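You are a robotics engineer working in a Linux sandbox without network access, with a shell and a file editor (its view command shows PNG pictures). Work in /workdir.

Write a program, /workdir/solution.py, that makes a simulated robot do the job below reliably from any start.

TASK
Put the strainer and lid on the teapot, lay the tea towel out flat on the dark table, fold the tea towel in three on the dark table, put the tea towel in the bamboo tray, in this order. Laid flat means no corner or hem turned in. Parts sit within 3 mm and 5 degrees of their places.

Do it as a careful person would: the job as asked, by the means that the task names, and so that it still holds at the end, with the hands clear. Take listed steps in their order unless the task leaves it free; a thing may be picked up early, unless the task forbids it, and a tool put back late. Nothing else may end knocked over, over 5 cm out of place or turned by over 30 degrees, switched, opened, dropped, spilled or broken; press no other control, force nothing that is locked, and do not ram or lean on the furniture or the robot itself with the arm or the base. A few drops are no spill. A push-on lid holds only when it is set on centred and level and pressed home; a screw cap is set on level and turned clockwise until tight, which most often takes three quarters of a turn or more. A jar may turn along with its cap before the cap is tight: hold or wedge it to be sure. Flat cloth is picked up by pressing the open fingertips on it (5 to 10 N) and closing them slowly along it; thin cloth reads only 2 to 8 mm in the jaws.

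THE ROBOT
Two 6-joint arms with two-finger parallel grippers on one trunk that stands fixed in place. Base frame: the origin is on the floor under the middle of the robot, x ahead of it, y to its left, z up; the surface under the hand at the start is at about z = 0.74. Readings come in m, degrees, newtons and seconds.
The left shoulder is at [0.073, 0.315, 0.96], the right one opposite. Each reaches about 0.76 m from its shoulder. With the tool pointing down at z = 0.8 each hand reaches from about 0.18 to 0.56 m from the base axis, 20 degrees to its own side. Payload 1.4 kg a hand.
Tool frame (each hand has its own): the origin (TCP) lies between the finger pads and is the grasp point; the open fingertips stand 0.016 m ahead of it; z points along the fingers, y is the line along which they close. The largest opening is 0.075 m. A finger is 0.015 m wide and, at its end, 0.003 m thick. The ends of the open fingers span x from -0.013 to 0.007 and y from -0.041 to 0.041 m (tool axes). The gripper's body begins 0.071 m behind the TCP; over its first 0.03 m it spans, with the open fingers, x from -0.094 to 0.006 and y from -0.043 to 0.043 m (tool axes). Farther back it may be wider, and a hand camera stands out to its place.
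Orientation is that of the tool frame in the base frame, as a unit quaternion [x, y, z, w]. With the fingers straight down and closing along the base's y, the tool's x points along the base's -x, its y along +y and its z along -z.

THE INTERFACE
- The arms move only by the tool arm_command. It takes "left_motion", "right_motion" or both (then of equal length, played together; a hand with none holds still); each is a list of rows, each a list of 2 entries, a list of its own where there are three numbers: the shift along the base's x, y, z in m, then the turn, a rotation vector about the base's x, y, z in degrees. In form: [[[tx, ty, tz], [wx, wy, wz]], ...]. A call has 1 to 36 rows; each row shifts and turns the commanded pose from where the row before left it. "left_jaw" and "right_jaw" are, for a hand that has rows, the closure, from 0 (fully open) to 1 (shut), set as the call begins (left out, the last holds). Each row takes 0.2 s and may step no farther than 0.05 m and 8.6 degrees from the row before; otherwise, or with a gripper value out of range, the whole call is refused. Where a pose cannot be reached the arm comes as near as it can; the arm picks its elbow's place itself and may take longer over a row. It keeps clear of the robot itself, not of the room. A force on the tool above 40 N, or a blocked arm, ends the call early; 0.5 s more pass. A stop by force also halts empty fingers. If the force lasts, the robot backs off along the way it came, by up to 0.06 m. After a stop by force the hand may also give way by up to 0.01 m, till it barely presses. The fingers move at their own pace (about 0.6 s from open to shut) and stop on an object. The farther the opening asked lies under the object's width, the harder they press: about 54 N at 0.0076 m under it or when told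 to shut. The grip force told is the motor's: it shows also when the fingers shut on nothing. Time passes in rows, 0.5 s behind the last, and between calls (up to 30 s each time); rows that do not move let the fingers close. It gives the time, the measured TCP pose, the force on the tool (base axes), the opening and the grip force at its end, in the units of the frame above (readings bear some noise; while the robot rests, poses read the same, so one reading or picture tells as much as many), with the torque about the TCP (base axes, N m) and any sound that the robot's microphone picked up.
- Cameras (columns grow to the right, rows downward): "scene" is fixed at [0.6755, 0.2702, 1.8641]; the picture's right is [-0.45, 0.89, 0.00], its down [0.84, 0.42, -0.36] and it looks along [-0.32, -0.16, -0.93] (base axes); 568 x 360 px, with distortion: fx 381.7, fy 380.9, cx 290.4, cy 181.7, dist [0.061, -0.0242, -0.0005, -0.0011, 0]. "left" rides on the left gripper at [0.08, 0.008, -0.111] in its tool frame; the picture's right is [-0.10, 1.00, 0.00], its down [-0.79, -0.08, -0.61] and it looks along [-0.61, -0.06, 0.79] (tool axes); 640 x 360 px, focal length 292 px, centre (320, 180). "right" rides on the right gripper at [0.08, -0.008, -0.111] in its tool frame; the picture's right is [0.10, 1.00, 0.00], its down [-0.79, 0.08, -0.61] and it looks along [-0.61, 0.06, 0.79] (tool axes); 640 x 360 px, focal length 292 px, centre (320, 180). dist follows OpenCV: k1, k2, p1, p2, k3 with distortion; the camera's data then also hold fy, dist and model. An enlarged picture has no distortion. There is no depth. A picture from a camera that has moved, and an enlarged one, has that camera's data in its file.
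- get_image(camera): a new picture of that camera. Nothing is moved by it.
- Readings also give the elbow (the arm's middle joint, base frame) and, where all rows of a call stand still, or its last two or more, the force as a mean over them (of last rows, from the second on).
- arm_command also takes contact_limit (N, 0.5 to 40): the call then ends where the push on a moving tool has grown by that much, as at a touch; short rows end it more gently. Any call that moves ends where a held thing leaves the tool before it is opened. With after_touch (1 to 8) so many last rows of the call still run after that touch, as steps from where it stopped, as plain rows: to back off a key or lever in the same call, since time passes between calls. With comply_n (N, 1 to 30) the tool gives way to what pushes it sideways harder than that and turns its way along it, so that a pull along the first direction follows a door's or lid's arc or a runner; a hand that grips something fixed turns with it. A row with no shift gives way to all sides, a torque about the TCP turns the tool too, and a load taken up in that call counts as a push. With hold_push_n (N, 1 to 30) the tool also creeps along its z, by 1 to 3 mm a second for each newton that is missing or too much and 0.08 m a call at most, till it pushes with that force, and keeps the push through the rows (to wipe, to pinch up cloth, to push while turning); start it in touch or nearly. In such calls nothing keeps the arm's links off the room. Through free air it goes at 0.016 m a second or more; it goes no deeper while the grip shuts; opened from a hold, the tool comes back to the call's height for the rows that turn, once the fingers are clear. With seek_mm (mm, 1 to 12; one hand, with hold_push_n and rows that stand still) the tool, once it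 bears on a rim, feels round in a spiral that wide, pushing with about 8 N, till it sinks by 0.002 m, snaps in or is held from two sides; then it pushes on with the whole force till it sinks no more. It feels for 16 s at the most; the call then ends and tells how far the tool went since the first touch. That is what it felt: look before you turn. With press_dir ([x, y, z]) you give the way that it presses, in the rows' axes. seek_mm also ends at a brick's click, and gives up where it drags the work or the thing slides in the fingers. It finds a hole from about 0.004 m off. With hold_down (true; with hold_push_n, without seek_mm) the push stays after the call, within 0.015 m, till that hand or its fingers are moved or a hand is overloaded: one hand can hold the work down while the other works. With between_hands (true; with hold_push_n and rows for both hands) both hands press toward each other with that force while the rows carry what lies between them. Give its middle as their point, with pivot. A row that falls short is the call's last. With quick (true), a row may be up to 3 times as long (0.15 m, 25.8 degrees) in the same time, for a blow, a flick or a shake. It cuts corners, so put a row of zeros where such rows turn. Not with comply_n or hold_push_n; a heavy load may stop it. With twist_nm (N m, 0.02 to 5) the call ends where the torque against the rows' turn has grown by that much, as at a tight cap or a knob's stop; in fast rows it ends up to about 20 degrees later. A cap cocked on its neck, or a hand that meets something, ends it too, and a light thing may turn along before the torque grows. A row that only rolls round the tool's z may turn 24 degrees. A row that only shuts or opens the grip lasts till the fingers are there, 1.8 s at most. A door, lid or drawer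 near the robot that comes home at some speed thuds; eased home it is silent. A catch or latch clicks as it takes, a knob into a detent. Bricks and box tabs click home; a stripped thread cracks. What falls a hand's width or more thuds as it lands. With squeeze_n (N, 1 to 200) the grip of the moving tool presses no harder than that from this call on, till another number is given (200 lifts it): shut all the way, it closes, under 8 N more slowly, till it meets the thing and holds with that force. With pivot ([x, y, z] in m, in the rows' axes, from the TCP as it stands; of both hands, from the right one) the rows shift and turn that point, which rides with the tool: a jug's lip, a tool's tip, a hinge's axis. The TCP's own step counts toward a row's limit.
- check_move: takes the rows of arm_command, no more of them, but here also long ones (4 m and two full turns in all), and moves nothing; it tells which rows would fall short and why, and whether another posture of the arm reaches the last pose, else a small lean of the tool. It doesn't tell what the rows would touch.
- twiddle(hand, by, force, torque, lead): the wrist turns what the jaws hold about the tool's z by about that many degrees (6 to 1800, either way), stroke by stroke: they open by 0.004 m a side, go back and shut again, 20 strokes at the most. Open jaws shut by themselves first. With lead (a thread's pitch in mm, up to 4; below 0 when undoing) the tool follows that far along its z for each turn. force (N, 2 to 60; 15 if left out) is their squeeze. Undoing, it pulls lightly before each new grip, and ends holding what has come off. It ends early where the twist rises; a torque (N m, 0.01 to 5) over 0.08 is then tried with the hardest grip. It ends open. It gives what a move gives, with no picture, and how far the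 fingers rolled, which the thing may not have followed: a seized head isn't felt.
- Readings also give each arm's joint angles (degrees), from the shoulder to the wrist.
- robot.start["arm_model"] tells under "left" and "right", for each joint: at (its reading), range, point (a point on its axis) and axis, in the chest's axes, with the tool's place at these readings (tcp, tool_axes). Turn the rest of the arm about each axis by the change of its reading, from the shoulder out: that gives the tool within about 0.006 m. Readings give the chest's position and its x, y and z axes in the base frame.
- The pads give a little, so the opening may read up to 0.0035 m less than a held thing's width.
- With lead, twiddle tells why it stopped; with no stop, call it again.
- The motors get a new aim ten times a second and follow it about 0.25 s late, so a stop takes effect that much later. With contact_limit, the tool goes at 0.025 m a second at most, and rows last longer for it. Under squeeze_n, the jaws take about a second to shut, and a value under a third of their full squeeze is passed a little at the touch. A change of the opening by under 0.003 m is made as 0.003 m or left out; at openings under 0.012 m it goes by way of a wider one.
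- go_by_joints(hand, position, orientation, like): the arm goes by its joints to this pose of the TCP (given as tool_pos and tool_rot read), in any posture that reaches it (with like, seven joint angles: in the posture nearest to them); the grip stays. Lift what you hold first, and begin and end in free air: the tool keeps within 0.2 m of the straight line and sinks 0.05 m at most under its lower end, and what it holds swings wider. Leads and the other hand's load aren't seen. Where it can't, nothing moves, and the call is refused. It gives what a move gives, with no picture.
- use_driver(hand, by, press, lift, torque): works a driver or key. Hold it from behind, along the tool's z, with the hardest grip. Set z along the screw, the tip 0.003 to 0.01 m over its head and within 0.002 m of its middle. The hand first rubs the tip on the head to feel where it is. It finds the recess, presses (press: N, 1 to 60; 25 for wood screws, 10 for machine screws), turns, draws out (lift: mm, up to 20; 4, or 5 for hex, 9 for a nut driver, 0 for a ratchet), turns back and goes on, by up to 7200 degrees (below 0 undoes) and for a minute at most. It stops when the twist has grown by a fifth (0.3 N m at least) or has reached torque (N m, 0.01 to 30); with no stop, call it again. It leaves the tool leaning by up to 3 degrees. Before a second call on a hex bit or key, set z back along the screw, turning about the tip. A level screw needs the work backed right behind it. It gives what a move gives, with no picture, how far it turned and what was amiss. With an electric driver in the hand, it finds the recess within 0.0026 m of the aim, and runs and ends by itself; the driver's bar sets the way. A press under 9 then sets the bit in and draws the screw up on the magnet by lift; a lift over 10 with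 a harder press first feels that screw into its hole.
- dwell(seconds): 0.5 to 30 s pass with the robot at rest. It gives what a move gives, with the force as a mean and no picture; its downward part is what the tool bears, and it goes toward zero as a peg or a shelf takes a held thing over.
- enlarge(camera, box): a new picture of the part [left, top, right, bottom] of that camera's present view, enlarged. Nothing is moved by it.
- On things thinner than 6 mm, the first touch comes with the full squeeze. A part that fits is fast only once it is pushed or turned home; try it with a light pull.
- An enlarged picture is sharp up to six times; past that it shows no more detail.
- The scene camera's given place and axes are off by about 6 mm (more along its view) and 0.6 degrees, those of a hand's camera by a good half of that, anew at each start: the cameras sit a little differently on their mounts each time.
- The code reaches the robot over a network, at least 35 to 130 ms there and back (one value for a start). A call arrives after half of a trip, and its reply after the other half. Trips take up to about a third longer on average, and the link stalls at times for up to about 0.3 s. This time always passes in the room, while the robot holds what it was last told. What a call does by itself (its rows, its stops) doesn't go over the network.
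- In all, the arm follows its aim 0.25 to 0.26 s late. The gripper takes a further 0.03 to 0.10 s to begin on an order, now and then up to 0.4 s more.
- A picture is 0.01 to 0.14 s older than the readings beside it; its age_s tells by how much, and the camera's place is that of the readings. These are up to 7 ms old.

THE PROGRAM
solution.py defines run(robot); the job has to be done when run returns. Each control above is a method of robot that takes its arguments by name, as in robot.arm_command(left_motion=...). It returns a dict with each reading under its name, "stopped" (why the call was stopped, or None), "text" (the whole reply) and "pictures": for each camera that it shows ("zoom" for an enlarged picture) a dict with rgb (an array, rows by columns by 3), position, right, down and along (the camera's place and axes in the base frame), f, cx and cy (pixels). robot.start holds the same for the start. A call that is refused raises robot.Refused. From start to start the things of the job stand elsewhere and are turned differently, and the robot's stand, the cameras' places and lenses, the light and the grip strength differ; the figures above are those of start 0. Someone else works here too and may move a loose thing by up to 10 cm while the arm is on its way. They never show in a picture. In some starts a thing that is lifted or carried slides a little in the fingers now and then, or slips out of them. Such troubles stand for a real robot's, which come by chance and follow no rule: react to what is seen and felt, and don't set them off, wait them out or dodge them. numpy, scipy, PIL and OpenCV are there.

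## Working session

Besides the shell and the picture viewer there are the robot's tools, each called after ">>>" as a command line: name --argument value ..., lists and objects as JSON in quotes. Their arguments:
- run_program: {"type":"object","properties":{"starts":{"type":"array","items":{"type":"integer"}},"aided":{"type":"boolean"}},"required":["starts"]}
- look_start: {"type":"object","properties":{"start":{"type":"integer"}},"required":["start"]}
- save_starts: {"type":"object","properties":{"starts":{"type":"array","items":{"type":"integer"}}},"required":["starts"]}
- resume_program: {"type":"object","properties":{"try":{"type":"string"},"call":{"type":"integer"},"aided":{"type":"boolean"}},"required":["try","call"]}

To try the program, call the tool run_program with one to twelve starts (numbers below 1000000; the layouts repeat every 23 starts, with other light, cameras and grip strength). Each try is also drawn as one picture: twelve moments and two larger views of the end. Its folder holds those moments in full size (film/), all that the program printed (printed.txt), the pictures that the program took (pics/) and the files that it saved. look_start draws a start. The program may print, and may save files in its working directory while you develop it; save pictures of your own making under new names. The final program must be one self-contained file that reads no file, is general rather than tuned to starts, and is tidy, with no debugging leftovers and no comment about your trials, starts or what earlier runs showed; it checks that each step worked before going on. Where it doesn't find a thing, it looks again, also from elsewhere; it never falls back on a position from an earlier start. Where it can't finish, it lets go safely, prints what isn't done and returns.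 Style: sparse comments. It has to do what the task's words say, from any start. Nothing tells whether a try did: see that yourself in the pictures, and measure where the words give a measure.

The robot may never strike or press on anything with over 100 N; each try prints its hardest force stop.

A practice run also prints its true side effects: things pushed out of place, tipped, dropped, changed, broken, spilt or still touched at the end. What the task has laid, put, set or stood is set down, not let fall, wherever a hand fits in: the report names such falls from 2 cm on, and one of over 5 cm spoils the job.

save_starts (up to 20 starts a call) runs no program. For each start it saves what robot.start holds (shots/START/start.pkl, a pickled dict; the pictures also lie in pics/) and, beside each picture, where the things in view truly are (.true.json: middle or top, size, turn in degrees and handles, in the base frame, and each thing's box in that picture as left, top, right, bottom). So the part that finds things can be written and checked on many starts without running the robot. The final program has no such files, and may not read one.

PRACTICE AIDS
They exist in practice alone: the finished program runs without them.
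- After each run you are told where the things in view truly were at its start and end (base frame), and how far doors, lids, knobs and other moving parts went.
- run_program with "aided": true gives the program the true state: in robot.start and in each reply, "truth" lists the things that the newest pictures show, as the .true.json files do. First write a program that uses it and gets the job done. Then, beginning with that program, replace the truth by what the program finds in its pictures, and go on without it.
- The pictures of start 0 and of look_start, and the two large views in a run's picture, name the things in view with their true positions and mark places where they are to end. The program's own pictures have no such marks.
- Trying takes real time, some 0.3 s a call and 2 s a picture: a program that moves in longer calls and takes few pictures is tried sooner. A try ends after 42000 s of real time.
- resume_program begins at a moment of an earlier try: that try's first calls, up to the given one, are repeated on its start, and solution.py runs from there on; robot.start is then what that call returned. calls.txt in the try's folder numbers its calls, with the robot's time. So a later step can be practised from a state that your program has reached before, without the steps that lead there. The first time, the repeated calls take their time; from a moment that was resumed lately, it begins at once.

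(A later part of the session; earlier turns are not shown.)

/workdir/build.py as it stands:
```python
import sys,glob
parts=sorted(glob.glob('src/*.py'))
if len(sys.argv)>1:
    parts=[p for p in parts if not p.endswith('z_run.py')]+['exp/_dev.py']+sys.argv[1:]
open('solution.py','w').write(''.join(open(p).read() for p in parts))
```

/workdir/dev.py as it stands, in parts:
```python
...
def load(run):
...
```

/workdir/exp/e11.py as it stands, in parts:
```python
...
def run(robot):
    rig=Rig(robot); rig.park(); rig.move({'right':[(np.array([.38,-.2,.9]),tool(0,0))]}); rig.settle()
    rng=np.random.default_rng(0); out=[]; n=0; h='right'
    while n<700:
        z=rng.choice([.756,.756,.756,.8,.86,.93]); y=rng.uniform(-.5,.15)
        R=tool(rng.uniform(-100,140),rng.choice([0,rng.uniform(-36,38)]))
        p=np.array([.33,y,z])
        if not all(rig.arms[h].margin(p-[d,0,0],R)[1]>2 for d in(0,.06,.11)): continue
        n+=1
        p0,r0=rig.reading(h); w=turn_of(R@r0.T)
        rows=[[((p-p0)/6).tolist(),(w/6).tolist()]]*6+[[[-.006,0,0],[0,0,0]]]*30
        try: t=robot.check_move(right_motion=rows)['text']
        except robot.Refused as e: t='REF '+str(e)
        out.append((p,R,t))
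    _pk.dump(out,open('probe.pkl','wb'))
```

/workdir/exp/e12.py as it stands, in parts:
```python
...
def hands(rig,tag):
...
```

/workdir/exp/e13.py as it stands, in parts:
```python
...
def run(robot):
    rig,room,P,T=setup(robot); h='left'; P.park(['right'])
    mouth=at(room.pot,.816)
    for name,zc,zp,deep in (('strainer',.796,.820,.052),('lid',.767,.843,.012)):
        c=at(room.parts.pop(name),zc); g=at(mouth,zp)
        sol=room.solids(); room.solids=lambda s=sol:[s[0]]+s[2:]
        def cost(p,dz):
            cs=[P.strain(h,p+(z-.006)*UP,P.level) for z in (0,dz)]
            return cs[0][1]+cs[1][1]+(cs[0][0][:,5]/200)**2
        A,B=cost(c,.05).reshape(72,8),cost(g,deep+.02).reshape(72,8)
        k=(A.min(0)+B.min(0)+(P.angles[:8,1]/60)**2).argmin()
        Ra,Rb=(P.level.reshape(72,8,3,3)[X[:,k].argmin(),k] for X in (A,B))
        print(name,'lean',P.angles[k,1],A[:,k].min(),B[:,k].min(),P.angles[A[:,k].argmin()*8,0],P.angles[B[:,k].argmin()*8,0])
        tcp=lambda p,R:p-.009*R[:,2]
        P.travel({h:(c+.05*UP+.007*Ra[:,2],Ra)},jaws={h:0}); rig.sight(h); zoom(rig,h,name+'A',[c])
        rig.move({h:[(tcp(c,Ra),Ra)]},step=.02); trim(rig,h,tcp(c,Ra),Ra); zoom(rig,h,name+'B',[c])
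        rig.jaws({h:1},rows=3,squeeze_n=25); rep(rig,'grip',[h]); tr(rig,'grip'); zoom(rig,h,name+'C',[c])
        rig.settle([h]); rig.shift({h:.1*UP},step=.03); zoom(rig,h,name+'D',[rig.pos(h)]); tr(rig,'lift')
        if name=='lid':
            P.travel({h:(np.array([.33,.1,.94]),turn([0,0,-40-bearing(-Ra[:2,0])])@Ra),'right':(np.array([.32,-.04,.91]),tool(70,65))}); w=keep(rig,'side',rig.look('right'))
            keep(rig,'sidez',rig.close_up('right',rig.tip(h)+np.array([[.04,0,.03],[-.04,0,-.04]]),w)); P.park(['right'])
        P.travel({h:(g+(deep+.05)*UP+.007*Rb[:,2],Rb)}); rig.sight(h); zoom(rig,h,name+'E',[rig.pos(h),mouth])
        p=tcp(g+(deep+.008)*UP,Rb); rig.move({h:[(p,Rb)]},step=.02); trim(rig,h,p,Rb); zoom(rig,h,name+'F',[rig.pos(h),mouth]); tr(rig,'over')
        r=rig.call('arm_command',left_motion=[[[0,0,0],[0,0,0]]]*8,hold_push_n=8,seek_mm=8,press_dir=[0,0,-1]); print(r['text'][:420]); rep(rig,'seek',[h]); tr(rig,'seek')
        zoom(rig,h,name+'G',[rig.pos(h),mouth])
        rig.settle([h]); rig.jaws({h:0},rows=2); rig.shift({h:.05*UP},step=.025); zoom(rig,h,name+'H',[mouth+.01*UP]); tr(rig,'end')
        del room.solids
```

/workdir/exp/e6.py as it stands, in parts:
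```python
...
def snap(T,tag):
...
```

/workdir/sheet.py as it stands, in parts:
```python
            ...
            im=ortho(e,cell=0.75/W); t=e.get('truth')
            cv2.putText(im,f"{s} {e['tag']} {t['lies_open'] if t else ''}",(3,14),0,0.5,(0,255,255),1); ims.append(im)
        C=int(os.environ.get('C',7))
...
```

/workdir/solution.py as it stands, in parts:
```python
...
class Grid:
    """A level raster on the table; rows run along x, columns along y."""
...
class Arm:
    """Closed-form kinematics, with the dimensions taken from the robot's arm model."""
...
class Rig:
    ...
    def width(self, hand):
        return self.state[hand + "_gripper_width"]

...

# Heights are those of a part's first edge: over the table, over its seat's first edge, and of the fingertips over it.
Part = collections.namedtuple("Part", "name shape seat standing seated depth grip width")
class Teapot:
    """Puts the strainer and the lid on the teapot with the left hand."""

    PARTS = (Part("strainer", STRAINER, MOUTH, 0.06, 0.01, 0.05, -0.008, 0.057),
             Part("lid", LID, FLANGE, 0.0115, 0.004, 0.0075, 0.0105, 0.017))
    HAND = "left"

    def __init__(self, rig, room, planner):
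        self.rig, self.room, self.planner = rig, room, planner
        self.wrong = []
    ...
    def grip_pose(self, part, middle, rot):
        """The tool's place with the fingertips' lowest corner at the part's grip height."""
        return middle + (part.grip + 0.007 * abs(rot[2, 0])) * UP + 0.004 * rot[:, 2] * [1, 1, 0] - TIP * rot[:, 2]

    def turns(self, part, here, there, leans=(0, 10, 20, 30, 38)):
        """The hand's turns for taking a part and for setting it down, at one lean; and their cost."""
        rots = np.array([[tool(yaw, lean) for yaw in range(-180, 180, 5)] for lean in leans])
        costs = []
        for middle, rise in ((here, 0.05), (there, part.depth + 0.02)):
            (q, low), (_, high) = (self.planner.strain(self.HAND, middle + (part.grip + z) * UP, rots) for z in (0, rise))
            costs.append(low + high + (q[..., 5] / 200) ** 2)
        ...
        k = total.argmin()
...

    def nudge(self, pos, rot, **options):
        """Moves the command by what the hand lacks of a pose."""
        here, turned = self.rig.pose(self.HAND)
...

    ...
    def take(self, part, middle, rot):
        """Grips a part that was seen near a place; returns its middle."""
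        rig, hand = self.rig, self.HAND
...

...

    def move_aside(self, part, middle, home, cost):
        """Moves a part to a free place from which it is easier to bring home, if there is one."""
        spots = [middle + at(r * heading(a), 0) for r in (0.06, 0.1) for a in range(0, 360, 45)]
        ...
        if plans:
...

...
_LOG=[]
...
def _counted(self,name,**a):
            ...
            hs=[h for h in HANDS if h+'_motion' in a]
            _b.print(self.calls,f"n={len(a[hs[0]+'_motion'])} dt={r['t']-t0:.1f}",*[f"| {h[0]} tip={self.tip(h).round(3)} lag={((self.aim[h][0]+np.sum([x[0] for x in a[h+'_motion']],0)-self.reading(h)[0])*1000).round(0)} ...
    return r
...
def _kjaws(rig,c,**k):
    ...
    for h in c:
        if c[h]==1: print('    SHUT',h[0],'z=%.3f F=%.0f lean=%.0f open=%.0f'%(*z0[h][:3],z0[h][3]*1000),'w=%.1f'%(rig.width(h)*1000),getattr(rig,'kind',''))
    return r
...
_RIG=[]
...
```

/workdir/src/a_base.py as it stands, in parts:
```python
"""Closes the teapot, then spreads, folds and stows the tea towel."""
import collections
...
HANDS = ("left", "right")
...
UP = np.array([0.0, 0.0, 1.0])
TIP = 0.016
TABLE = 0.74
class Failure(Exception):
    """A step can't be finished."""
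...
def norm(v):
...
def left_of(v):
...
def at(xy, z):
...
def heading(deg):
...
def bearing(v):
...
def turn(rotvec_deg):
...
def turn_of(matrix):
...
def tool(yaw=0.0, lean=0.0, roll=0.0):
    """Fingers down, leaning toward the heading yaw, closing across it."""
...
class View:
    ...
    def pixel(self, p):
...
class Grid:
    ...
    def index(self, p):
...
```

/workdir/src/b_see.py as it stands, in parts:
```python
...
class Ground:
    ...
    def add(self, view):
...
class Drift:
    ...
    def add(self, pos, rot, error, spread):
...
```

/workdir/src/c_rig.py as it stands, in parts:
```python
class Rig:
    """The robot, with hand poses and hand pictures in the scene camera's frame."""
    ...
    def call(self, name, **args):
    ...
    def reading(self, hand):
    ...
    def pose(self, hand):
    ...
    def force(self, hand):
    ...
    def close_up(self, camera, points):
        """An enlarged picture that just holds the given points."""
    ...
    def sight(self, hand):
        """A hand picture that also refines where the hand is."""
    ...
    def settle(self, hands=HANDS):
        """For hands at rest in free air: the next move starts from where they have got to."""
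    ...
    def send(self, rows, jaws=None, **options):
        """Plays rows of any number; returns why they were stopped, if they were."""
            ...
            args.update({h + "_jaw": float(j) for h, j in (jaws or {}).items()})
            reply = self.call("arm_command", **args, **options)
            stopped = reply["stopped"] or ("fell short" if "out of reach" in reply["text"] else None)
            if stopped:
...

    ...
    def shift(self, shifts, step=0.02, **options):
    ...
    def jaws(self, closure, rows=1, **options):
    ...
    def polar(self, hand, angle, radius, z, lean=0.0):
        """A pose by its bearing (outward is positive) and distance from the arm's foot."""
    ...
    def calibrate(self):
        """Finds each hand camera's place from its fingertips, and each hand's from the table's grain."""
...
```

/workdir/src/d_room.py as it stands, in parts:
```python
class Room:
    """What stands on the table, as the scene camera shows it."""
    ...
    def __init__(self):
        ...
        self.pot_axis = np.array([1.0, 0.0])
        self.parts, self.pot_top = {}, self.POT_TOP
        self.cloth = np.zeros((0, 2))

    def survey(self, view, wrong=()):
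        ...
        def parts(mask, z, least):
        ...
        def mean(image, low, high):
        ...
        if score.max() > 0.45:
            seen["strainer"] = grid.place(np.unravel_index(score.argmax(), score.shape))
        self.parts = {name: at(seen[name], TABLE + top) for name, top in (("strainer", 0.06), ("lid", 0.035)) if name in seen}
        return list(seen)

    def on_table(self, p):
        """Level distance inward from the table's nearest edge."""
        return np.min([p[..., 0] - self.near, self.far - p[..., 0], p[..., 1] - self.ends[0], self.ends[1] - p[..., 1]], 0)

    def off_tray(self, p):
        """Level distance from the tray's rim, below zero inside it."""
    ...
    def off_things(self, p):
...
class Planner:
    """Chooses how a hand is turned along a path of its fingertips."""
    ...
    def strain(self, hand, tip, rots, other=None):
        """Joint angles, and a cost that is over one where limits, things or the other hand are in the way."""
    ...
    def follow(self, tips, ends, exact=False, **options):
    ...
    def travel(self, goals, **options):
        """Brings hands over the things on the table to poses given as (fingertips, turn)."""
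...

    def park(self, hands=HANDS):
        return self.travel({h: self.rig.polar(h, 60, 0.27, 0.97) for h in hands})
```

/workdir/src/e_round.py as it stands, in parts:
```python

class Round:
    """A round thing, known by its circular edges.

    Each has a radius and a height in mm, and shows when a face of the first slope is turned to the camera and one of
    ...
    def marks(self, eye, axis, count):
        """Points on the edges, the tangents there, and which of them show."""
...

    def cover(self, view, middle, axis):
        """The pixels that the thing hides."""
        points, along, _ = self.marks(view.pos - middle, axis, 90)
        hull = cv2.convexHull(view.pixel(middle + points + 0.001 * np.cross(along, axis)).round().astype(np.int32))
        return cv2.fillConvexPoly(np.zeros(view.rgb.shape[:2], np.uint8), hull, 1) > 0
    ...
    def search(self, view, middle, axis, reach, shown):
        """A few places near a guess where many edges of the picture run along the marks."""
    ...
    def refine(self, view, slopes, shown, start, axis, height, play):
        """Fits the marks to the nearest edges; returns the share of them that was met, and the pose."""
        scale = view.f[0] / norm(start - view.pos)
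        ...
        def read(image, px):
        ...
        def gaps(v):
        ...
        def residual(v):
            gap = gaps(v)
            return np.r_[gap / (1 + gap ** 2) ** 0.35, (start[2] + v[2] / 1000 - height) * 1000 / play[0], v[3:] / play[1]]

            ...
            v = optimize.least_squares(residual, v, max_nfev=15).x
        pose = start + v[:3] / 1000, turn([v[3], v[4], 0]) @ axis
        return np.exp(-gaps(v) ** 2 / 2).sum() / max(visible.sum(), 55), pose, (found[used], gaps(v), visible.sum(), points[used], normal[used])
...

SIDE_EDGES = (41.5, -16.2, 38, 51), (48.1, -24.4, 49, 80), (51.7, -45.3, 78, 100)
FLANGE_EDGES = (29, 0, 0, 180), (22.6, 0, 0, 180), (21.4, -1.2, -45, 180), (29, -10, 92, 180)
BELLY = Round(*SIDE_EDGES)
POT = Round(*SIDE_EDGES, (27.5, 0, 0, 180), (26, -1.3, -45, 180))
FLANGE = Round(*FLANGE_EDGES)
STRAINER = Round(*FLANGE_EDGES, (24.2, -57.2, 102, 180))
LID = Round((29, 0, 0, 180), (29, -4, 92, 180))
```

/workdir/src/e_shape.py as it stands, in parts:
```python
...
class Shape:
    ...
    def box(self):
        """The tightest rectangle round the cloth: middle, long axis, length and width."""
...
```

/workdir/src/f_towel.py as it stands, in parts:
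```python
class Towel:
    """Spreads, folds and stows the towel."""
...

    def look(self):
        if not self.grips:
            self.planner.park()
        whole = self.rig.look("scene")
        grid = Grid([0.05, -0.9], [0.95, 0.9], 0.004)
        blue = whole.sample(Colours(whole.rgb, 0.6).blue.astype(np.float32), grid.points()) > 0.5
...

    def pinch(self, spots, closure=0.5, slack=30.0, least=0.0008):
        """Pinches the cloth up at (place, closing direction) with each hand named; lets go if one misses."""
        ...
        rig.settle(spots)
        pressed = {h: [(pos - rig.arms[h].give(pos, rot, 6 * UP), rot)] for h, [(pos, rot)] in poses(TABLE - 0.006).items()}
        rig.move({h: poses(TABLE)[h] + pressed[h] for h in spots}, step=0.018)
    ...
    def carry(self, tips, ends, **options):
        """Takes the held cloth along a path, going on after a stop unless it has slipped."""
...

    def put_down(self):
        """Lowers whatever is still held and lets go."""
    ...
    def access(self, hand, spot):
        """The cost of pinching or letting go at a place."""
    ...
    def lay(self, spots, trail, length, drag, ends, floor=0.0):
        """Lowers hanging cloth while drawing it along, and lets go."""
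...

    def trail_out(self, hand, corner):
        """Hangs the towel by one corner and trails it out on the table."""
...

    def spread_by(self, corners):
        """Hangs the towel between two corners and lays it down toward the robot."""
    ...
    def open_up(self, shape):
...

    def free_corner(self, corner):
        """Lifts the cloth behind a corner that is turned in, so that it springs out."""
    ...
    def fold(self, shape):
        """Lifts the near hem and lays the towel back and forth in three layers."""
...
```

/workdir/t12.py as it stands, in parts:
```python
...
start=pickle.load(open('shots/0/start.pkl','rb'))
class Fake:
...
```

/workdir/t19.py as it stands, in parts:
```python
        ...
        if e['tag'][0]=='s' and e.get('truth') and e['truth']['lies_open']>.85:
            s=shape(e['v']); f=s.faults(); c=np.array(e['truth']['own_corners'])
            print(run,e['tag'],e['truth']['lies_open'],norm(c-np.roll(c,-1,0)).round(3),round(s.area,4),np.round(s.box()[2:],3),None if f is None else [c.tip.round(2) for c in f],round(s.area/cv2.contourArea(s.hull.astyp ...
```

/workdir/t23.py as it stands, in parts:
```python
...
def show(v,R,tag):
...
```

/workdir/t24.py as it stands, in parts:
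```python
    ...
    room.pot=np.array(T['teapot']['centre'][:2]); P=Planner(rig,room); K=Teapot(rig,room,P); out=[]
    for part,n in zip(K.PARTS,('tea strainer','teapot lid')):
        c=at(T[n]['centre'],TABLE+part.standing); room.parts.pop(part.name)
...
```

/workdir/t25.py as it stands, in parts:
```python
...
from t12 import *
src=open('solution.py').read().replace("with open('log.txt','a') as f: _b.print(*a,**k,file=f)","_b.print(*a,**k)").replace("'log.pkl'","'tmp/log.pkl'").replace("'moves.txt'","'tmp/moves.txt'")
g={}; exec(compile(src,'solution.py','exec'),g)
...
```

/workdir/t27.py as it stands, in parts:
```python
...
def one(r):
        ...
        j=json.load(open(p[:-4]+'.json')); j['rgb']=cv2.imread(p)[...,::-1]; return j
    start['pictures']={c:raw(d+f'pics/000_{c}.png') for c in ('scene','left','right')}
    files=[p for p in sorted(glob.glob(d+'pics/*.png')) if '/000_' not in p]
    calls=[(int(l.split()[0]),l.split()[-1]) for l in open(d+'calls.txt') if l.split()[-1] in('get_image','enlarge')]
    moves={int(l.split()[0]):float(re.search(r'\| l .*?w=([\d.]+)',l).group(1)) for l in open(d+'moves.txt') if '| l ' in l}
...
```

```bash
cd /workdir && cat > src/f_teapot.py <<'E'


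# Heights are those of a part's first edge: over the table, over its seat's first edge, and of the fingertips over it.
Part = collections.namedtuple("Part", "name shape top seat standing seated depth grip width")


class Teapot:
    """Puts the strainer and the lid on the teapot with the left hand."""

    PARTS = (Part("strainer", STRAINER, FLANGE, POT, 0.06, 0.01, 0.05, -0.008, 0.057),
             Part("lid", LID, LID, FLANGE, 0.0115, 0.004, 0.0075, 0.0105, 0.017))
    HAND = "left"

    def __init__(self, rig, room, planner):
        self.rig, self.room, self.planner = rig, room, planner
        self.wrong, self.stack = [], 0.0

    def survey(self, attempt=0):
        self.planner.park(way=attempt)
        self.room.survey(self.rig.look("scene"), self.wrong)

    def look(self, middle, pot=None):
        corners = np.array([[1, 1, 0], [1, -1, 0], [-1, 1, 0], [-1, -1, 0]])
        points = [middle + 0.042 * corners] + ([] if pot is None else [pot - 0.03 * UP + 0.048 * corners])
        return self.rig.close_up(self.HAND, np.concatenate(points))

    def grip_pose(self, part, middle, rot):
        """The tool's place with the fingertips' lowest corner at the part's grip height."""
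        return middle + (part.grip + 0.007 * abs(rot[2, 0])) * UP + 0.004 * rot[:, 2] * [1, 1, 0] - TIP * rot[:, 2]

    def turns(self, part, here, there, leans=(0, 10, 20, 30, 38)):
        """The hand's turns for taking a part and for setting it down, at one lean; and their cost."""
        rots = np.array([[tool(yaw, lean) for yaw in range(-180, 180, 5)] for lean in leans])
        costs = []
        for middle, rise in ((here, 0.05), (there, part.depth + 0.02)):
            (q, low), (_, high) = (self.planner.strain(self.HAND, middle + (part.grip + z) * UP, rots) for z in (0, rise))
            costs.append(low + high + (q[..., 5] / 200) ** 2)
        total = costs[0].min(1) + costs[1].min(1) + (np.array(leans) / 60) ** 2
        k = total.argmin()
        return rots[k, costs[0][k].argmin()], rots[k, costs[1][k].argmin()], total[k]

    def nudge(self, pos, rot):
        """Moves the command by what the hand lacks of a pose."""
        here, turned = self.rig.pose(self.HAND)
        n = int(max(norm(pos - here) / 0.02, norm(turn_of(rot @ turned.T)) / 5)) + 1
        return self.rig.send({self.HAND: [((pos - here) / n, turn_of(rot @ turned.T) / n)] * n})

    def holds(self, part):
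        return abs(self.rig.width(self.HAND) - part.width) < 0.005

    def let_go(self, part):
        self.rig.jaws({self.HAND: max(0, 1 - (part.width + 0.025) / 0.075)}, rows=2)
        self.rig.settle([self.HAND])
        self.rig.shift({self.HAND: 0.04 * UP})

    def take(self, part, middle, rot):
        """Grips a part that was seen near a place; returns its middle."""
        rig, hand = self.rig, self.HAND
        shape = part.shape if middle[2] < Room.POT_TOP else part.top
        self.planner.travel({hand: (self.grip_pose(part, middle, rot) + TIP * rot[:, 2] + 0.045 * UP, rot)}, jaws={hand: 0})
        rig.sight(hand)
        for reach in (0.016, 0.006, 0.004, 0.004):
            found = shape.find(self.look(middle), middle, reach=reach, play=2, least=0.55)
            if not found:
                self.wrong.append(middle)
                rig.shift({hand: 0.04 * UP})
                raise Mishap
            middle = found.middle
            if norm(self.grip_pose(part, middle, rot) - rig.pos(hand)) < 0.0018:
                break
            self.nudge(self.grip_pose(part, middle, rot), rot)
        rig.jaws({hand: 1}, rows=3, squeeze_n=30)
        if not self.holds(part):
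            self.let_go(part)
            raise Mishap
        rig.settle([hand])
        self.room.lift(part.name)
        return middle

    def inside(self, middle, axis=UP):
        """The place and the axis of the held part in the tool's frame."""
        pos, rot = self.rig.pose(self.HAND)
        return [(middle - pos) @ rot, axis @ rot]

    def align(self, part, inside, shapes, seat, height, slack):
        """Brings the held part level to a height over a seat, by sight; returns both middles, or None."""
        rig, hand = self.rig, self.HAND
        for k in range(7):
            if not self.holds(part):
                raise Mishap
            pos, rot = rig.pose(hand)
            view = self.look(pos + rot @ inside[0], seat)
            pos, rot = rig.pose(hand)
            tries = (shapes[0].find(view, pos + rot @ inside[0], rot @ turn([0, tilt, 0]) @ inside[1], play=4, least=least)
                     for least in (0.6, 0.45) for tilt in (0, 7, -7, 15, -15))
            held = next(filter(None, tries), None)
            found = held and shapes[1].find(view, seat, reach=0.006 if k else 0.014, hidden=shapes[0].cover(view, held))
            if not found or rig.reading(hand)[0][2] - rig.aim[hand][0][2] > 0.02:
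                return None
            seat, inside[:] = found.middle, self.inside(held.middle, held.axis)
            level = np.degrees(np.cross(held.axis, UP))
            miss = seat + height * UP - held.middle
            if norm(miss[:2]) < slack + 0.00015 * k and abs(miss[2]) < 0.003 and norm(level) < 1.5:
                return held.middle, seat
            self.nudge(seat + height * UP + turn(level) @ (pos - held.middle), turn(level) @ rot)
        return None

    def lower(self, pos, rot):
        """Lowers the hand to a pose; False if it stops short."""
        for _ in range(2):
            if not self.nudge(pos, rot) and self.rig.pos(self.HAND)[2] < pos[2] + 0.006:
                return True
        return False

    def insert(self, part, inside, middle, seat):
        """Lowers an aligned part into its seat and centres it on the pot; returns the middle of the pot's mouth, or None."""
        pos, rot = self.rig.pose(self.HAND)
        home = pos + seat + part.seated * UP - middle
        deep = part.seat is POT
        if not all(self.lower(home + height * UP, rot) for height in ([part.depth - 0.012, 0.01] if deep else [part.depth])):
            return None
        if not deep:
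            self.nudge(home - 0.008 * UP, rot)
        height = self.stack + part.seated + 0.0015 * deep
        centred = self.align(part, inside, (part.top, BELLY), seat - self.stack * UP, height, 0.0007 if deep else 0.0014)
        return centred and centred[1:]

    def set_down(self, part, inside, spot, rot):
        here, tip = self.rig.tip(self.HAND), spot + rot @ (TIP * UP - inside[0])
        way = [at(p, max(here[2], tip[2] + 0.02)) for p in (here, tip)] + [tip - 0.004 * UP]
        self.planner.follow({self.HAND: way}, {self.HAND: rot}, exact=True, step=0.025)
        self.let_go(part)

    def move_aside(self, part, middle, home, cost):
        """Moves a part to a free place from which it is easier to bring home, if there is one."""
        spots = [middle + at(r * heading(a), 0) for r in (0.06, 0.1) for a in range(0, 360, 45)]
        self.room.lift(part.name)
        plans = [(self.turns(part, middle, p, (-30, -20, -10, 0, 20)), self.turns(part, p, home)[2], p)
                 for p in spots if self.room.free(p) > 0.045]
        plans = [(turns[2] + onward, turns, p) for turns, onward, p in plans if turns[2] + onward < cost - 1]
        if not plans:
            return None
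        _, (first, last, _), spot = min(plans, key=lambda plan: plan[0])
        middle = self.take(part, middle, first)
        self.set_down(part, self.inside(middle), at(spot, middle[2]), last)
        return spot

    def check(self, part, mouth):
        """Where a part lies on the pot, and how far from its place; None if it isn't there."""
        home = mouth + (self.stack + part.seated) * UP
        view = self.look(home, mouth)
        top = part.top.find(view, home, play=4)
        pot = top and BELLY.find(view, mouth, hidden=part.top.cover(view, top))
        if not pot:
            return top and (top.middle, np.inf)
        self.room.pot = pot.middle[:2]
        miss = top.middle - pot.middle - (self.stack + part.seated) * UP
        return top.middle, max(norm(miss[:2]), abs(miss[2]), 0.04 * norm(top.axis[:2]))

    def put_on(self, part, middle):
        """Takes a part from a place to the teapot; returns where it lies then and how far from its place, if known."""
        rig, hand, room = self.rig, self.HAND, self.room
        home = at(room.pot, room.POT_TOP + self.stack + part.seated)
        first, last, cost = self.turns(part, middle, home)
        if cost > 2 and middle[2] < room.POT_TOP and (spot := self.move_aside(part, middle, home, cost)) is not None:
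            return spot, np.inf
        middle = self.take(part, middle, first)
        inside = self.inside(middle)
        height = part.seated + part.depth + 0.01
        for attempt in range(3):
            seat = at(room.pot, room.POT_TOP + self.stack)
            tip = seat + height * UP + last @ (TIP * UP - inside[0])
            way = [at(rig.tip(hand), tip[2] + 0.012), tip + 0.012 * UP, tip + 0.002 * UP]
            self.planner.follow({hand: way}, {hand: last}, exact=True, step=0.035)
            rig.settle([hand])
            rig.sight(hand)
            aligned = self.align(part, inside, (part.shape, part.seat), seat, height, 0.001 if part.seat is POT else 0.0006)
            mouth = aligned and self.insert(part, inside, *aligned)
            if mouth:
                self.let_go(part)
                return self.check(part, *mouth)
            rig.settle([hand])
            self.nudge(at(rig.pos(hand), tip[2] + 0.03), rig.rot(hand))
            if not aligned:
                self.survey(attempt)
                last = turn([0, 0, bearing(room.pot - rig.arms[hand].base) - bearing(seat[:2] - rig.arms[hand].base)]) @ last
        self.set_down(part, inside, middle, first)
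        return None

    def place(self, part):
        """Works until a part sits in its place."""
        room, lies, tried = self.room, None, 0
        for attempt in range(7):
            if attempt and not lies:
                room.loose.add(part.name)
                self.survey(attempt - 1)
            seen = room.parts.get(part.name, room.pot)
            on_pot = norm(seen[:2] - room.pot) < 0.04
            middle = at(room.pot, room.POT_TOP + self.stack + part.seated) if on_pot else at(seen, TABLE + part.standing)
            try:
                lies = self.put_on(part, lies[0] if lies else middle)
            except Mishap:
                lies = None
            if lies and lies[1] < (0.003 if tried else 0.002):
                self.stack += part.seated
                room.pot_top = room.POT_TOP + self.stack + (0.024 if part.shape is LID else 0)
                return
            tried += bool(lies) and lies[1] < np.inf
        raise Failure(f"the {part.name} is not in its place on the teapot")
E
python3 - <<'E'
import re
def sub(path,*pairs):
    s=open(path).read()
    for a,b in pairs:
        assert s.count(a)==1,(path,a,s.count(a)); s=s.replace(a,b)
    open(path,'w').write(s)
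open('/workdir/ed.py','w').write('''def sub(path,*pairs):
    s=open(path).read()
    for a,b in pairs:
        assert s.count(a)==1,(path,a,s.count(a)); s=s.replace(a,b)
    open(path,'w').write(s)
''')
s=open('src/e_round.py').read()
a=s.index('        pose = start + v[:3]'); b=s.index('SIDE_EDGES =')
s=s[:a]+'''        return Fit(np.exp(-gaps(v) ** 2 / 2).sum() / max(visible.sum(), 55), start + v[:3] / 1000, turn([v[3], v[4], 0]) @ axis)

    def find(self, view, middle, axis=UP, reach=0.008, play=0.4, hidden=False, least=0.38):
        """The best fit near a guess, whose axis may be off by about play degrees; None if the thing isn't there."""
        shown = np.pad(np.ones(np.array(view.rgb.shape[:2]) - 6), 3) * np.logical_not(hidden)
        slopes = self.slopes(view, 1.2)
        starts = [middle, *self.search(view, middle, axis, reach, shown)]
        fit = max((self.refine(view, slopes, shown, start, axis, middle[2], play) for start in starts), key=lambda f: f.share)
        return fit if fit.share > least else None


'''+s[b:]
open('src/e_round.py','w').write(s)
sub('src/e_round.py',('\n\nclass Round:','\n\nFit = collections.namedtuple("Fit", "share middle axis")\n\n\nclass Round:'),
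 ('(start[2] + v[2] / 1000 - height) * 1000 / play[0], v[3:] / play[1]]','(start[2] + v[2] / 1000 - height) / 0.003, v[3:] / play]'),
 ('returns the share of them that was met, and the pose.','the share is that of the marks which were met.'),
 ('def cover(self, view, middle, axis):','def cover(self, view, fit):'),
 ('''        points, along, _ = self.marks(view.pos - middle, axis, 90)
        hull = cv2.convexHull(view.pixel(middle + points + 0.001 * np.cross(along, axis)).round().astype(np.int32))''',
 '''        points, along, _ = self.marks(view.pos - fit.middle, fit.axis, 90)
        hull = cv2.convexHull(view.pixel(fit.middle + points + 0.001 * np.cross(along, fit.axis)).round().astype(np.int32))'''))
sub('src/d_room.py',('        self.parts, self.pot_top = {}, self.POT_TOP\n','        self.loose, self.parts, self.pot_top = {"strainer", "lid"}, {}, self.POT_TOP\n'),
 ('''for name, top in (("strainer", 0.06), ("lid", 0.035)) if name in seen}
        return list(seen)
''','''for name, top in (("strainer", 0.06), ("lid", 0.035))
                      if name in seen and name in self.loose}
        return list(seen)

    def lift(self, name):
        self.loose.discard(name)
        self.parts.pop(name, None)
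'''),
 ('''    def park(self, hands=HANDS):
        return self.travel({h: self.rig.polar(h, 60, 0.27, 0.97) for h in hands})''',
 '''    def park(self, hands=HANDS, way=0):
        """Takes hands out of the scene camera's way, to one of several places."""
        goals = {h: self.rig.polar(h, *((60, 0.27), (66, 0.42), (10, 0.22))[way % 3], 0.97) for h in hands}
        goals = {h: goal for h, goal in goals.items() if norm(goal[0] - self.rig.tip(h)) > 0.04}
        if goals:
            self.travel(goals)'''))
sub('src/f_towel.py',('''    def look(self):
        if not self.grips:
            self.planner.park()
        whole = self.rig.look("scene")
''','''    def find(self):
        """The towel as it lies, with the hands out of the way; it looks again with them elsewhere."""
        for way in range(3):
            self.planner.park(way=way)
            if shape := self.look():
                return shape
        raise Failure("the tea towel is not to be seen")

    def look(self):
        whole = self.rig.look("scene")
        if not self.grips:
            self.room.survey(whole)
'''))
open('src/f_towel.py','a').write('''
    def lies_ready(self, shape):
        """Whether flat cloth lies free on the table, with its near hem within reach of both hands."""
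        room, axis = self.room, shape.box()[1]
        free = min(room.on_table(shape.hull).min(), room.off_tray(shape.outline).min(), room.off_things(shape.outline).min())
        return free > 0 and axis[0] > 0.9 and all(self.access(h, tip + 0.012 * axis) < 2.5 for h, tip in shape.ends(-axis).items())

    def folded(self, shape):
        _, _, length, width = shape.box()
        return 0.255 < length < 0.33 and 0.11 < width < 0.175 and 0.031 < shape.area < 0.05

    def stowed(self, shape):
        return self.folded(shape) and self.room.off_tray(shape.hull).max() < 0.002

    def stow(self, shape, variant=0):
        """Hangs the folded towel by all layers of one end and lays it along the tray."""
        middle, axis, length, _ = shape.box()
        axis = axis * np.sign(axis[1])
        end = middle - axis * length / 2
        for k in range(4):
            kind = (k + variant) % 2
            self.rig.kind = kind
            spot, closing = [(end + 0.025 * axis, left_of(axis)), (end + 0.027 * axis, axis)][kind]
            if self.pinch({"right": (spot, closing)}, 0, 12, 0.0068, 9):
                break
        else:
            return False
        self.snap('pinched')
        centre, trail, _ = self.room.tray
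        spots = {"right": centre - 0.125 * trail}
        ends = self.turned({"right": axis}, {"right": trail})
        self.carry({"right": [at(spot + 0.01 * axis, TABLE + 0.1), at(spot + 0.05 * axis, TABLE + 0.32)]}, self.grips, step=0.035)
        self.snap('hung')
        self.lay(spots, trail, 0.28, 0.06, ends, floor=0.006)
        return True

    def finish(self, seconds):
        """Does whichever step the towel's state calls for, until it lies folded in the tray."""
        stage, freed = "laid out flat", 0
        while self.rig.state["t"] < seconds:
            shape = self.find()
            try:
                if stage != "laid out flat" and self.stowed(shape):
                    return
                if stage != "laid out flat" and self.folded(shape):
                    stage = "put in the tray"
                    self.stow(shape, self.variant)
                    continue
                stage, faults = "laid out flat", shape.faults()
                if faults == [] and self.lies_ready(shape):
                    stage = "folded"
                    self.fold(shape)
                elif faults and len(faults) == 1 and freed < 2 and self.lies_ready(shape):
                    freed += 1
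                    self.free_corner(faults[0])
                else:
                    freed = 0
                    self.open_up(shape)
            except Mishap:
                self.put_down()
        raise Failure(f"the tea towel is not {stage}")
''')
sub('src/f_towel.py',('slack=30.0, least=0.0008):','slack=30.0, least=0.0008, press=6):'),('6 * UP), rot)] for h','press * UP), rot)] for h'))
E
cat > src/z_run.py <<'E'


def run(robot):
    rig, room = Rig(robot), Room()
    planner = Planner(rig, room)
    teapot, towel = Teapot(rig, room, planner), Towel(rig, room, planner)
    rig.rise()
    room.survey(rig.look("scene"))
    rig.calibrate()
    planner.park(["right"])
    for part in teapot.PARTS:
        teapot.place(part)
    rig.jaws({teapot.HAND: 0}, squeeze_n=200)
    towel.finish(1500)
E
cat > exp/_dev.py <<'E'

import time as _time, json as _json, pickle as _pk, builtins as _b
np.set_printoptions(precision=4, suppress=True, linewidth=200)
_T0=_time.time(); _LOG=[]; _RIG=[]
def print(*a,**k):
    with open('log.txt','a') as f: _b.print(*a,**k,file=f)
def truth(rig,name,reply=None):
    for t in (reply or rig.state).get('truth',[]):
        if t['name']==name: return t
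def keep(rig,tag,view,**extra):
    _LOG.append(dict(tag=tag,view=dict(view.__dict__),t=rig.state['t'],call=rig.calls,**extra)); return view
def dump(robot): _pk.dump(dict(log=_LOG,start={k:v for k,v in robot.start.items() if k!='pictures'}),open('log.pkl','wb'))
def rep(rig,tag,hands=HANDS):
    s=rig.state
    print(f"[{tag}] t={s['t']} {(s['stopped'] or '')[:70]}", *[f"| {h[0]}: {rig.tip(h).round(3)} F={rig.force(h).round(0)} w={rig.width(h)*1000:.1f}" for h in hands])
def tow(t):
    if t: print('    truth',np.round(t['own_corners'],3).tolist(),'open',t['lies_open'],'top',t['top_z'])
_call=Rig.call
def _counted(self,name,**a):
    self.calls=getattr(self,'calls',0)+1
    if not _RIG: _RIG.append(self)
    t0=self.state['t']; r=_call(self,name,**a); self.last=r
    if name=='arm_command':
        with open('moves.txt','a') as f:
            hs=[h for h in HANDS if h+'_motion' in a]
            _b.print(self.calls,f"t={r['t']:.0f} n={len(a[hs[0]+'_motion'])}",*[f"| {h[0]} tip={self.tip(h).round(3)} lag={((self.aim[h][0]+np.sum([x[0] for x in a[h+'_motion']],0)-self.reading(h)[0])*1000).round(0)} z={self.rot(h)[:,2].round(1)} F={self.force(h).round(0)} w={self.width(h)*1000:.1f}/{r[h+'_gripper_force']:.0f}" for h in hs],'STOP '+r['stopped'] if r['stopped'] else '',*['!!'+l for l in r['text'].split('\n') if 'out of reach' in l or 'leant' in l or 'thud' in l],file=f)
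    return r
Rig.call=_counted
def _snap(T,tag):
    rig=T.rig; p=np.mean([rig.tip(h) for h in T.grips],0)
    pts=np.array([[p[0]+a,p[1]+b,z] for a in(-.15,.15) for b in(-.22,.22) for z in(TABLE,p[2])])
    keep(rig,'~'+tag,rig.close_up('scene',pts)); rep(rig,tag,list(T.grips))
Towel.snap=_snap
_look=Towel.look
def _klook(T):
    cu=T.rig.close_up; rig=T.rig
    def f(*a):
        v=cu(*a); keep(rig,'held' if T.grips else 'look',v,truth=truth(rig,'tea towel',rig.last),room={k:v for k,v in T.room.__dict__.items() if k!='cloth'}); return v
    rig.close_up=f
    try: s=_look(T)
    finally: del rig.close_up
    if s:
        fl=s.faults(); print(f"LOOK {sum(e['tag']=='look' for e in _LOG)-1}{'h' if T.grips else ''} t={rig.state['t']:.0f} real={_time.time()-_T0:.0f} call={rig.calls} area={s.area:.3f} box={np.round(s.box()[2:],3)} faults={fl and len(fl)}",'ready' if fl is not None and T.lies_ready(s) else ''); tow(_LOG[-1]['truth'])
    return s
Towel.look=_klook
def _trace(cls,name,after=None,show=lambda r:r):
    f=getattr(cls,name)
    def g(self,*a,**k):
        n=len(_LOG)
        try: r=f(self,*a,**k)
        except Mishap:
            print('  ',name,'MISHAP t',self.rig.state['t']); raise
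        print('  ',name,'->',show(r),'t',self.rig.state['t'])
        if cls is Towel and name not in('choose','stretch','pinch','spread_by'):
            for e in [e for e in _LOG[:n] if e['tag']=='look'][-1:]: e['did']=e.get('did','')+name+' '
        if after: after(self,r)
        return r
    setattr(cls,name,g)
def _note(T,pick): _LOG[-1]['pick']={h:tuple(c) for h,c in pick.items()}
_trace(Towel,'choose',_note,lambda r:{h[0]:(c.tip.round(2),round(float(c.trust),2),c.flat) for h,c in r.items()})
_trace(Towel,'stretch',show=lambda r:round(r,3))
for _n in ('cast','lay','trail_out','free_corner','fold','stow','put_down'): _trace(Towel,_n)
_jaws=Rig.jaws
def _kjaws(rig,c,**k):
    z0={h:(rig.tip(h)[2],rig.force(h)[2],np.degrees(np.arccos(-rig.rot(h)[2,2])),rig.width(h)) for h in c}
    r=_jaws(rig,c,**k)
    for h in c:
        if c[h]==1: print('    SHUT',h[0],'z=%.3f F=%.0f lean=%.0f open=%.0f'%(*z0[h][:3],z0[h][3]*1000),'w=%.1f'%(rig.width(h)*1000),getattr(rig,'kind',''))
    rig.kind=''
    return r
Rig.jaws=_kjaws
_find=Round.find
def _kfind(self,view,middle,*a,least=0.38,**k):
    r=_find(self,view,middle,*a,least=-1,**k); n=[x for x in ('POT','BELLY','FLANGE','STRAINER','LID') if globals()[x] is self][0]
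    print('      find',n,((r.middle-middle)*1000).round(1),np.degrees(r.axis[:2]).round(1),round(r.share,2),'' if r.share>least else 'NONE')
    if _RIG and r.share<least+.05 and sum(e['tag']==n for e in _LOG)<12: keep(_RIG[0],n,view,middle=middle,args=(a,k))
    return r if r.share>least else None
Round.find=_kfind
def tr(rig,tag):
    if 'truth' in rig.robot.start:
        r=rig.call('get_image',camera='scene')
        print('   TEA',tag,'t',rig.state['t'],*[(t['name'][-4:],t['centre'],t['tilt']) for t in r.get('truth',[]) if t['name'] in('teapot','tea strainer','teapot lid')])
for _n in ('take','align','insert','move_aside'): _trace(Teapot,_n)
_trace(Teapot,'put_on',lambda K,r:tr(K.rig,'put'))
_trace(Teapot,'survey',lambda K,r:(print('    ',K.room.parts,K.room.pot),tr(K.rig,'survey')))
_run=run
def guarded(f):
    def run(robot):
        import traceback
        try: f(robot)
        except BaseException: print(traceback.format_exc())
        finally: dump(robot)
    return run
def limit(seconds):
    f=Towel.finish; Towel.finish=lambda T,s:f(T,seconds)
E
cat > exp/e15.py <<'E'
limit(380)
@guarded
def run(robot):
    Towel.variant=int(robot.start['pictures']['scene']['position'][0]*1e4)%2
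    _run(robot); print('DONE')
E
python3 build.py exp/e15.py; cat t25.py; cat sheet.py
```

```text
# dry run of the teapot step with faked fits
from t12 import *
src=open('solution.py').read().replace("with open('log.txt','a') as f: _b.print(*a,**k,file=f)","_b.print(*a,**k)").replace("'log.pkl'","'tmp/log.pkl'").replace("'moves.txt'","'tmp/moves.txt'")
g={}; exec(compile(src,'solution.py','exec'),g)
st=pickle.load(open(f'shots/{sys.argv[1]}/start.pkl','rb')); start.update(st); start['stopped']=None; start['text']=''
f=Fake(); f.arms={h:Arm(start['arm_model'][h],np.array(start['chest position'])) for h in HANDS}
g['Rig'].learn=lambda *a,**k:None
g['Round'].find=lambda s,v,m,a=UP,**k:(m,a)
g['Teapot'].holds=lambda s,p:True
pic_=g['Rig'].picture
def pc(rig,c,b=None):
    l=dict(rig.latest); v=pic_(rig,c,b); rig.latest=l; return v
g['Rig'].picture=pc
g['run'](f)
# python3 sheet.py RUNNO starts... : one row per start, ortho views (robot at bottom, +y left) with picks
from dev import *
import os
def ortho(e,off=None,cell=0.002,low=(0.15,-0.5),high=(0.77,0.25)):
    G=Grid(low,high,cell); im=bgr(e['v'].sample(e['v'].rgb,G.points(0.743))).copy()
    ix=lambda p:tuple(int(round(a)) for a in G.index(p)[::-1])
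    for h,c in e.get('pick',{}).items():
        cv2.circle(im,ix(c[0]+c[1]*0.015),int(0.014/cell),(0,0,255) if h=='right' else (0,255,0),2)
    return np.ascontiguousarray(im[::-1,::-1])
if __name__=='__main__':
    run=sys.argv[1]; rows=[]; W=int(os.environ.get('W',270)); pat=os.environ.get('P','')
    for s in sys.argv[2:]:
        ims=[]
        for e in load(f'{run}_start{s}')['log']:
            if e['tag'][0]=='~' or not e['tag'].startswith(pat): continue
            im=ortho(e,cell=0.75/W); t=e.get('truth')
            cv2.putText(im,f"{s} {e['tag']} {t['lies_open'] if t else ''}",(3,14),0,0.5,(0,255,255),1); ims.append(im)
        C=int(os.environ.get('C',7))
        for i in range(0,len(ims),C): rows.append(np.hstack((ims[i:i+C]+[0*ims[0]]*C)[:C]))
    cv2.imwrite('tmp/m.png',np.vstack(rows))
```

```bash
cd /workdir && python3 - <<'E'
from dev import *
for r in ('010_start9','011_start9','015_start9','016_start9'):
    print(r,[(i,e['tag']) for i,e in enumerate(load(r)['log'])])
E
```

```text
010_start9 [(0, 's0'), (1, '~hang'), (2, 's1'), (3, '~hang'), (4, 's2'), (5, '~hang'), (6, 's3'), (7, '~hang'), (8, 's4'), (9, 's5'), (10, '~hang'), (11, 's6')]
011_start9 [(0, 's0'), (1, '~p'), (2, '~p'), (3, 's1'), (4, '~p'), (5, '~p'), (6, '~hang'), (7, '~h'), (8, '~h'), (9, '~flung'), (10, 's2'), (11, '~p'), (12, '~p'), (13, '~hang'), (14, '~h'), (15, '~h'), (16, '~far'), (17, 's3'), (18, '~p'), (19, '~p'), (20, '~hang'), (21, '~h'), (22, '~h'), (23, '~flung'), (24, 's4')]
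015_start9 [(0, 's0'), (1, 'held'), (2, '~f1'), (3, '~h1'), (4, '~h1'), (5, 's1'), (6, '~f2'), (7, '~h2'), (8, '~h2'), (9, 's2'), (10, '~l1'), (11, '~l2'), (12, '~h3'), (13, '~over'), (14, '~down'), (15, 's3')]
016_start9 [(0, 's0'), (1, 'held'), (2, 's1'), (3, 's1'), (4, 's1'), (5, '~f2'), (6, 's2'), (7, '~l1'), (8, '~l2'), (9, '~h'), (10, '~over'), (11, '~h'), (12, '~down'), (13, 's3')]
```

```bash
cd /workdir && cat > t34.py <<'E'
# dry run of the whole program with faked fits and logged towel views
from t12 import *
import os
src=open('solution.py').read().replace("with open('log.txt','a') as f: _b.print(*a,**k,file=f)","_b.print(*a,**k)").replace("'log.pkl'","'tmp/log.pkl'").replace("'moves.txt'","'tmp/moves.txt'")
g={}; exec(compile(src,'solution.py','exec'),g)
st=pickle.load(open(f'shots/{sys.argv[1]}/start.pkl','rb')); start.update(st); start['stopped']=None; start['text']=''; start.pop('truth',0)
class F2(Fake):
    def arm_command(s,**a):
        import io,contextlib
        o=io.StringIO()
        with contextlib.redirect_stdout(o): r=Fake.arm_command(s,**a)
        for l in o.getvalue().splitlines():
            if float(l.split()[-1])<2: print('   !!',l)
        for h in HANDS:
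            if h+'_jaw' in a: r[h+'_gripper_width']=max(.075*(1-a[h+'_jaw']),.008); r[h+'_gripper_force']=0
        r['t']=r['t']+.2*len(a.get('left_motion') or a['right_motion'])+.6
        return r
f=F2(); f.arms={h:Arm(start['arm_model'][h],np.array(start['chest position'])) for h in HANDS}
g['Rig'].learn=lambda *a,**k:None
def ff(s,v,m,a=UP,**k):
    if s in(g['POT'],g['FLANGE'],g['BELLY'],g['LID'],g['STRAINER']): return g['Fit'](1,m,a)
g['Round'].find=ff
g['Teapot'].holds=lambda s,p:True
if len(sys.argv)>2: g['Teapot'].place=lambda s,p:s.room.lift(p.name)
pic_=g['Rig'].picture
def pc(rig,c,b=None):
    l=dict(rig.latest); v=pic_(rig,c,b); rig.latest=l; return v
g['Rig'].picture=pc
seq=[('010_start9',i) for i in (0,2,4,6,8,11)]+[('011_start9',i) for i in (17,24)]+[('015_start9',1),('015_start9',9),('015_start9',15),('016_start9',6),('016_start9',13)]
def look(T):
    r,i=seq.pop(0); v=load(r)['log'][i]['v']; t=time.time(); s=g['Shape'](v,Grid([.15,-.65],[.85,.35],.001)); fl=s.faults()
    print('LOOK',r,i,round(s.area,3),np.round(s.box()[2:],3),fl and len(fl),T.folded(s),T.stowed(s),'cpu',round(time.process_time())); g['_LOG'].append(dict(tag='look')); return s
g['Towel'].look=look
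g['run'](f)
E
python3 t34.py 9 2>&1 | cut -c1-190 | tail -90
```

```text
Traceback (most recent call last):
  File "/workdir/t34.py", line 5, in <module>
    g={}; exec(compile(src,'solution.py','exec'),g)
          ~~~~^^^^^^^^^^^^^^^^^^^^^^^^^^^^^^^^^^^^^
  File "solution.py", line 1611, in <module>
    _run=run
         ^^^
NameError: name 'run' is not defined
```

```bash
cd /workdir && cat > build.py <<'E'
import sys,glob
files=sorted(glob.glob('src/*.py'))+(['exp/_dev.py',sys.argv[1]] if len(sys.argv)>1 else [])
open('solution.py','w').write(''.join(open(f).read() for f in files))
compile(open('solution.py').read(),'solution.py','exec')
E
python3 build.py exp/e15.py; python3 t34.py 9 2>&1 | cut -c1-190 | tail -90
```

```text
LOOK 010_start9 2 0.05 [0.458 0.173] None False False cpu 5
   choose -> {'l': (array([0.35, 0.12]), 1.0, True), 'r': (array([ 0.4 , -0.34]), 0.8, False)} t 61.800000000000026
    SHUT l z=0.724 F=-0 lean=0 open=38 w=8.0 
    SHUT r z=0.724 F=-0 lean=0 open=38 w=8.0 
   stretch -> 0.452 t 74.19999999999999
   lay -> None t 80.99999999999999
LOOK 010_start9 4 0.046 [0.427 0.23 ] None False False cpu 6
   choose -> {'r': (array([ 0.31, -0.3 ]), 0.31, False)} t 85.39999999999998
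    SHUT r z=0.728 F=-0 lean=0 open=38 w=8.0 
   lay -> None t 103.19999999999993
   trail_out -> None t 103.19999999999993
LOOK 010_start9 6 0.094 [0.435 0.265] None False False cpu 8
   choose -> {'l': (array([0.24, 0.12]), 0.8, False), 'r': (array([ 0.25, -0.11]), 1.0, True)} t 107.59999999999992
   !! right 3 [ 0.254 -0.116  0.741] [ 0.06  0.34 -0.94] margin -0.5
   !! right 2 [ 0.254 -0.116  0.741] [ 0.06  0.34 -0.94] margin -0.5
    SHUT l z=0.727 F=-0 lean=12 open=38 w=8.0 
    SHUT r z=0.726 F=-0 lean=20 open=38 w=8.0 
   stretch -> 0.436 t 123.99999999999987
   lay -> None t 131.19999999999985
LOOK 010_start9 8 0.1 [0.416 0.284] None False False cpu 10
   choose -> {'l': (array([0.25, 0.13]), 0.8, False), 'r': (array([ 0.25, -0.13]), 1.0, True)} t 135.99999999999983
    SHUT l z=0.728 F=-0 lean=10 open=38 w=8.0 
    SHUT r z=0.728 F=-0 lean=10 open=38 w=8.0 
   stretch -> 0.432 t 150.1999999999997
   lay -> None t 157.19999999999968
LOOK 010_start9 11 0.115 [0.409 0.302] 2 False False cpu 12
   choose -> {'l': (array([0.26, 0.14]), 0.8, False), 'r': (array([ 0.26, -0.14]), 0.8, False)} t 161.59999999999968
    SHUT l z=0.728 F=-0 lean=10 open=38 w=8.0 
    SHUT r z=0.728 F=-0 lean=10 open=38 w=8.0 
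   stretch -> 0.442 t 175.99999999999955
   lay -> None t 182.99999999999952
LOOK 011_start9 17 0.124 [0.422 0.303] 1 False False cpu 14
    SHUT r z=0.726 F=-0 lean=0 open=38 w=8.0 
   free_corner -> None t 198.39999999999947
LOOK 011_start9 24 0.122 [0.428 0.305] 1 False False cpu 15
   choose -> {'l': (array([0.27, 0.17]), 0.8, True), 'r': (array([ 0.23, -0.08]), 0.8, False)} t 202.19999999999945
    SHUT l z=0.728 F=-0 lean=10 open=38 w=8.0 
    SHUT r z=0.726 F=-0 lean=12 open=38 w=8.0 
   stretch -> 0.449 t 217.5999999999993
   lay -> None t 224.9999999999993
LOOK 015_start9 1 0.11 [0.414 0.334] None False False cpu 17
   choose -> {'l': (array([0.57, 0.14]), 1.0, True), 'r': (array([ 0.53, -0.15]), 1.0, True)} t 229.3999999999993
   !! right 14 [ 0.523 -0.139  0.876] [ 0. -0. -1.] margin 1.6
    SHUT l z=0.710 F=-0 lean=20 open=38 w=8.0 
    SHUT r z=0.713 F=-0 lean=0 open=38 w=8.0 
   stretch -> 0.427 t 243.3999999999992
   lay -> None t 250.39999999999918
LOOK 015_start9 9 0.046 [0.314 0.22 ] None False False cpu 19
   choose -> {'l': (array([0.52, 0.02]), 1.0, True)} t 253.59999999999917
    SHUT l z=0.709 F=-0 lean=20 open=38 w=8.0 
   lay -> None t 271.7999999999994
   trail_out -> None t 271.7999999999994
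LOOK 015_start9 15 0.021 [0.206 0.135] None False False cpu 20
   choose -> {'r': (array([ 0.41, -0.42]), 0.44, False)} t 274.7999999999994
    SHUT r z=0.723 F=-0 lean=0 open=38 w=8.0 
   lay -> None t 291.7999999999996
   trail_out -> None t 291.7999999999996
LOOK 016_start9 6 0.031 [0.312 0.104] None False False cpu 21
   choose -> {'r': (array([ 0.31, -0.13]), 0.26, False)} t 294.7999999999996
    SHUT r z=0.725 F=-0 lean=0 open=38 w=8.0 
   lay -> None t 312.1999999999998
   trail_out -> None t 312.1999999999998
LOOK 016_start9 13 0.043 [0.334 0.183] None False False cpu 22
   choose -> {'r': (array([ 0.31, -0.34]), 0.8, True)} t 316.59999999999985
    SHUT r z=0.728 F=-0 lean=0 open=38 w=8.0 
   lay -> None t 333.6
   trail_out -> None t 333.6
Traceback (most recent call last):
  File "solution.py", line 1629, in run
    try: f(robot)
         ~^^^^^^^
  File "solution.py", line 1639, in run
    _run(robot); print('DONE')
    ~~~~^^^^^^^
  File "solution.py", line 1539, in run
    towel.finish(1500)
    ~~~~~~~~~~~~^^^^^^
  File "solution.py", line 1634, in <lambda>
    f=Towel.finish; Towel.finish=lambda T,s:f(T,seconds)
                                            ~^^^^^^^^^^^
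  File "solution.py", line 1505, in finish
    shape = self.find()
  File "solution.py", line 1214, in find
    if shape := self.look():
                ~~~~~~~~~^^
  File "/workdir/t34.py", line 31, in look
    r,i=seq.pop(0); v=load(r)['log'][i]['v']; t=time.time(); s=g['Shape'](v,Grid([.15,-.65],[.85,.35],.001)); fl=s.faults()
        ~~~~~~~^^^
IndexError: pop from empty list
```

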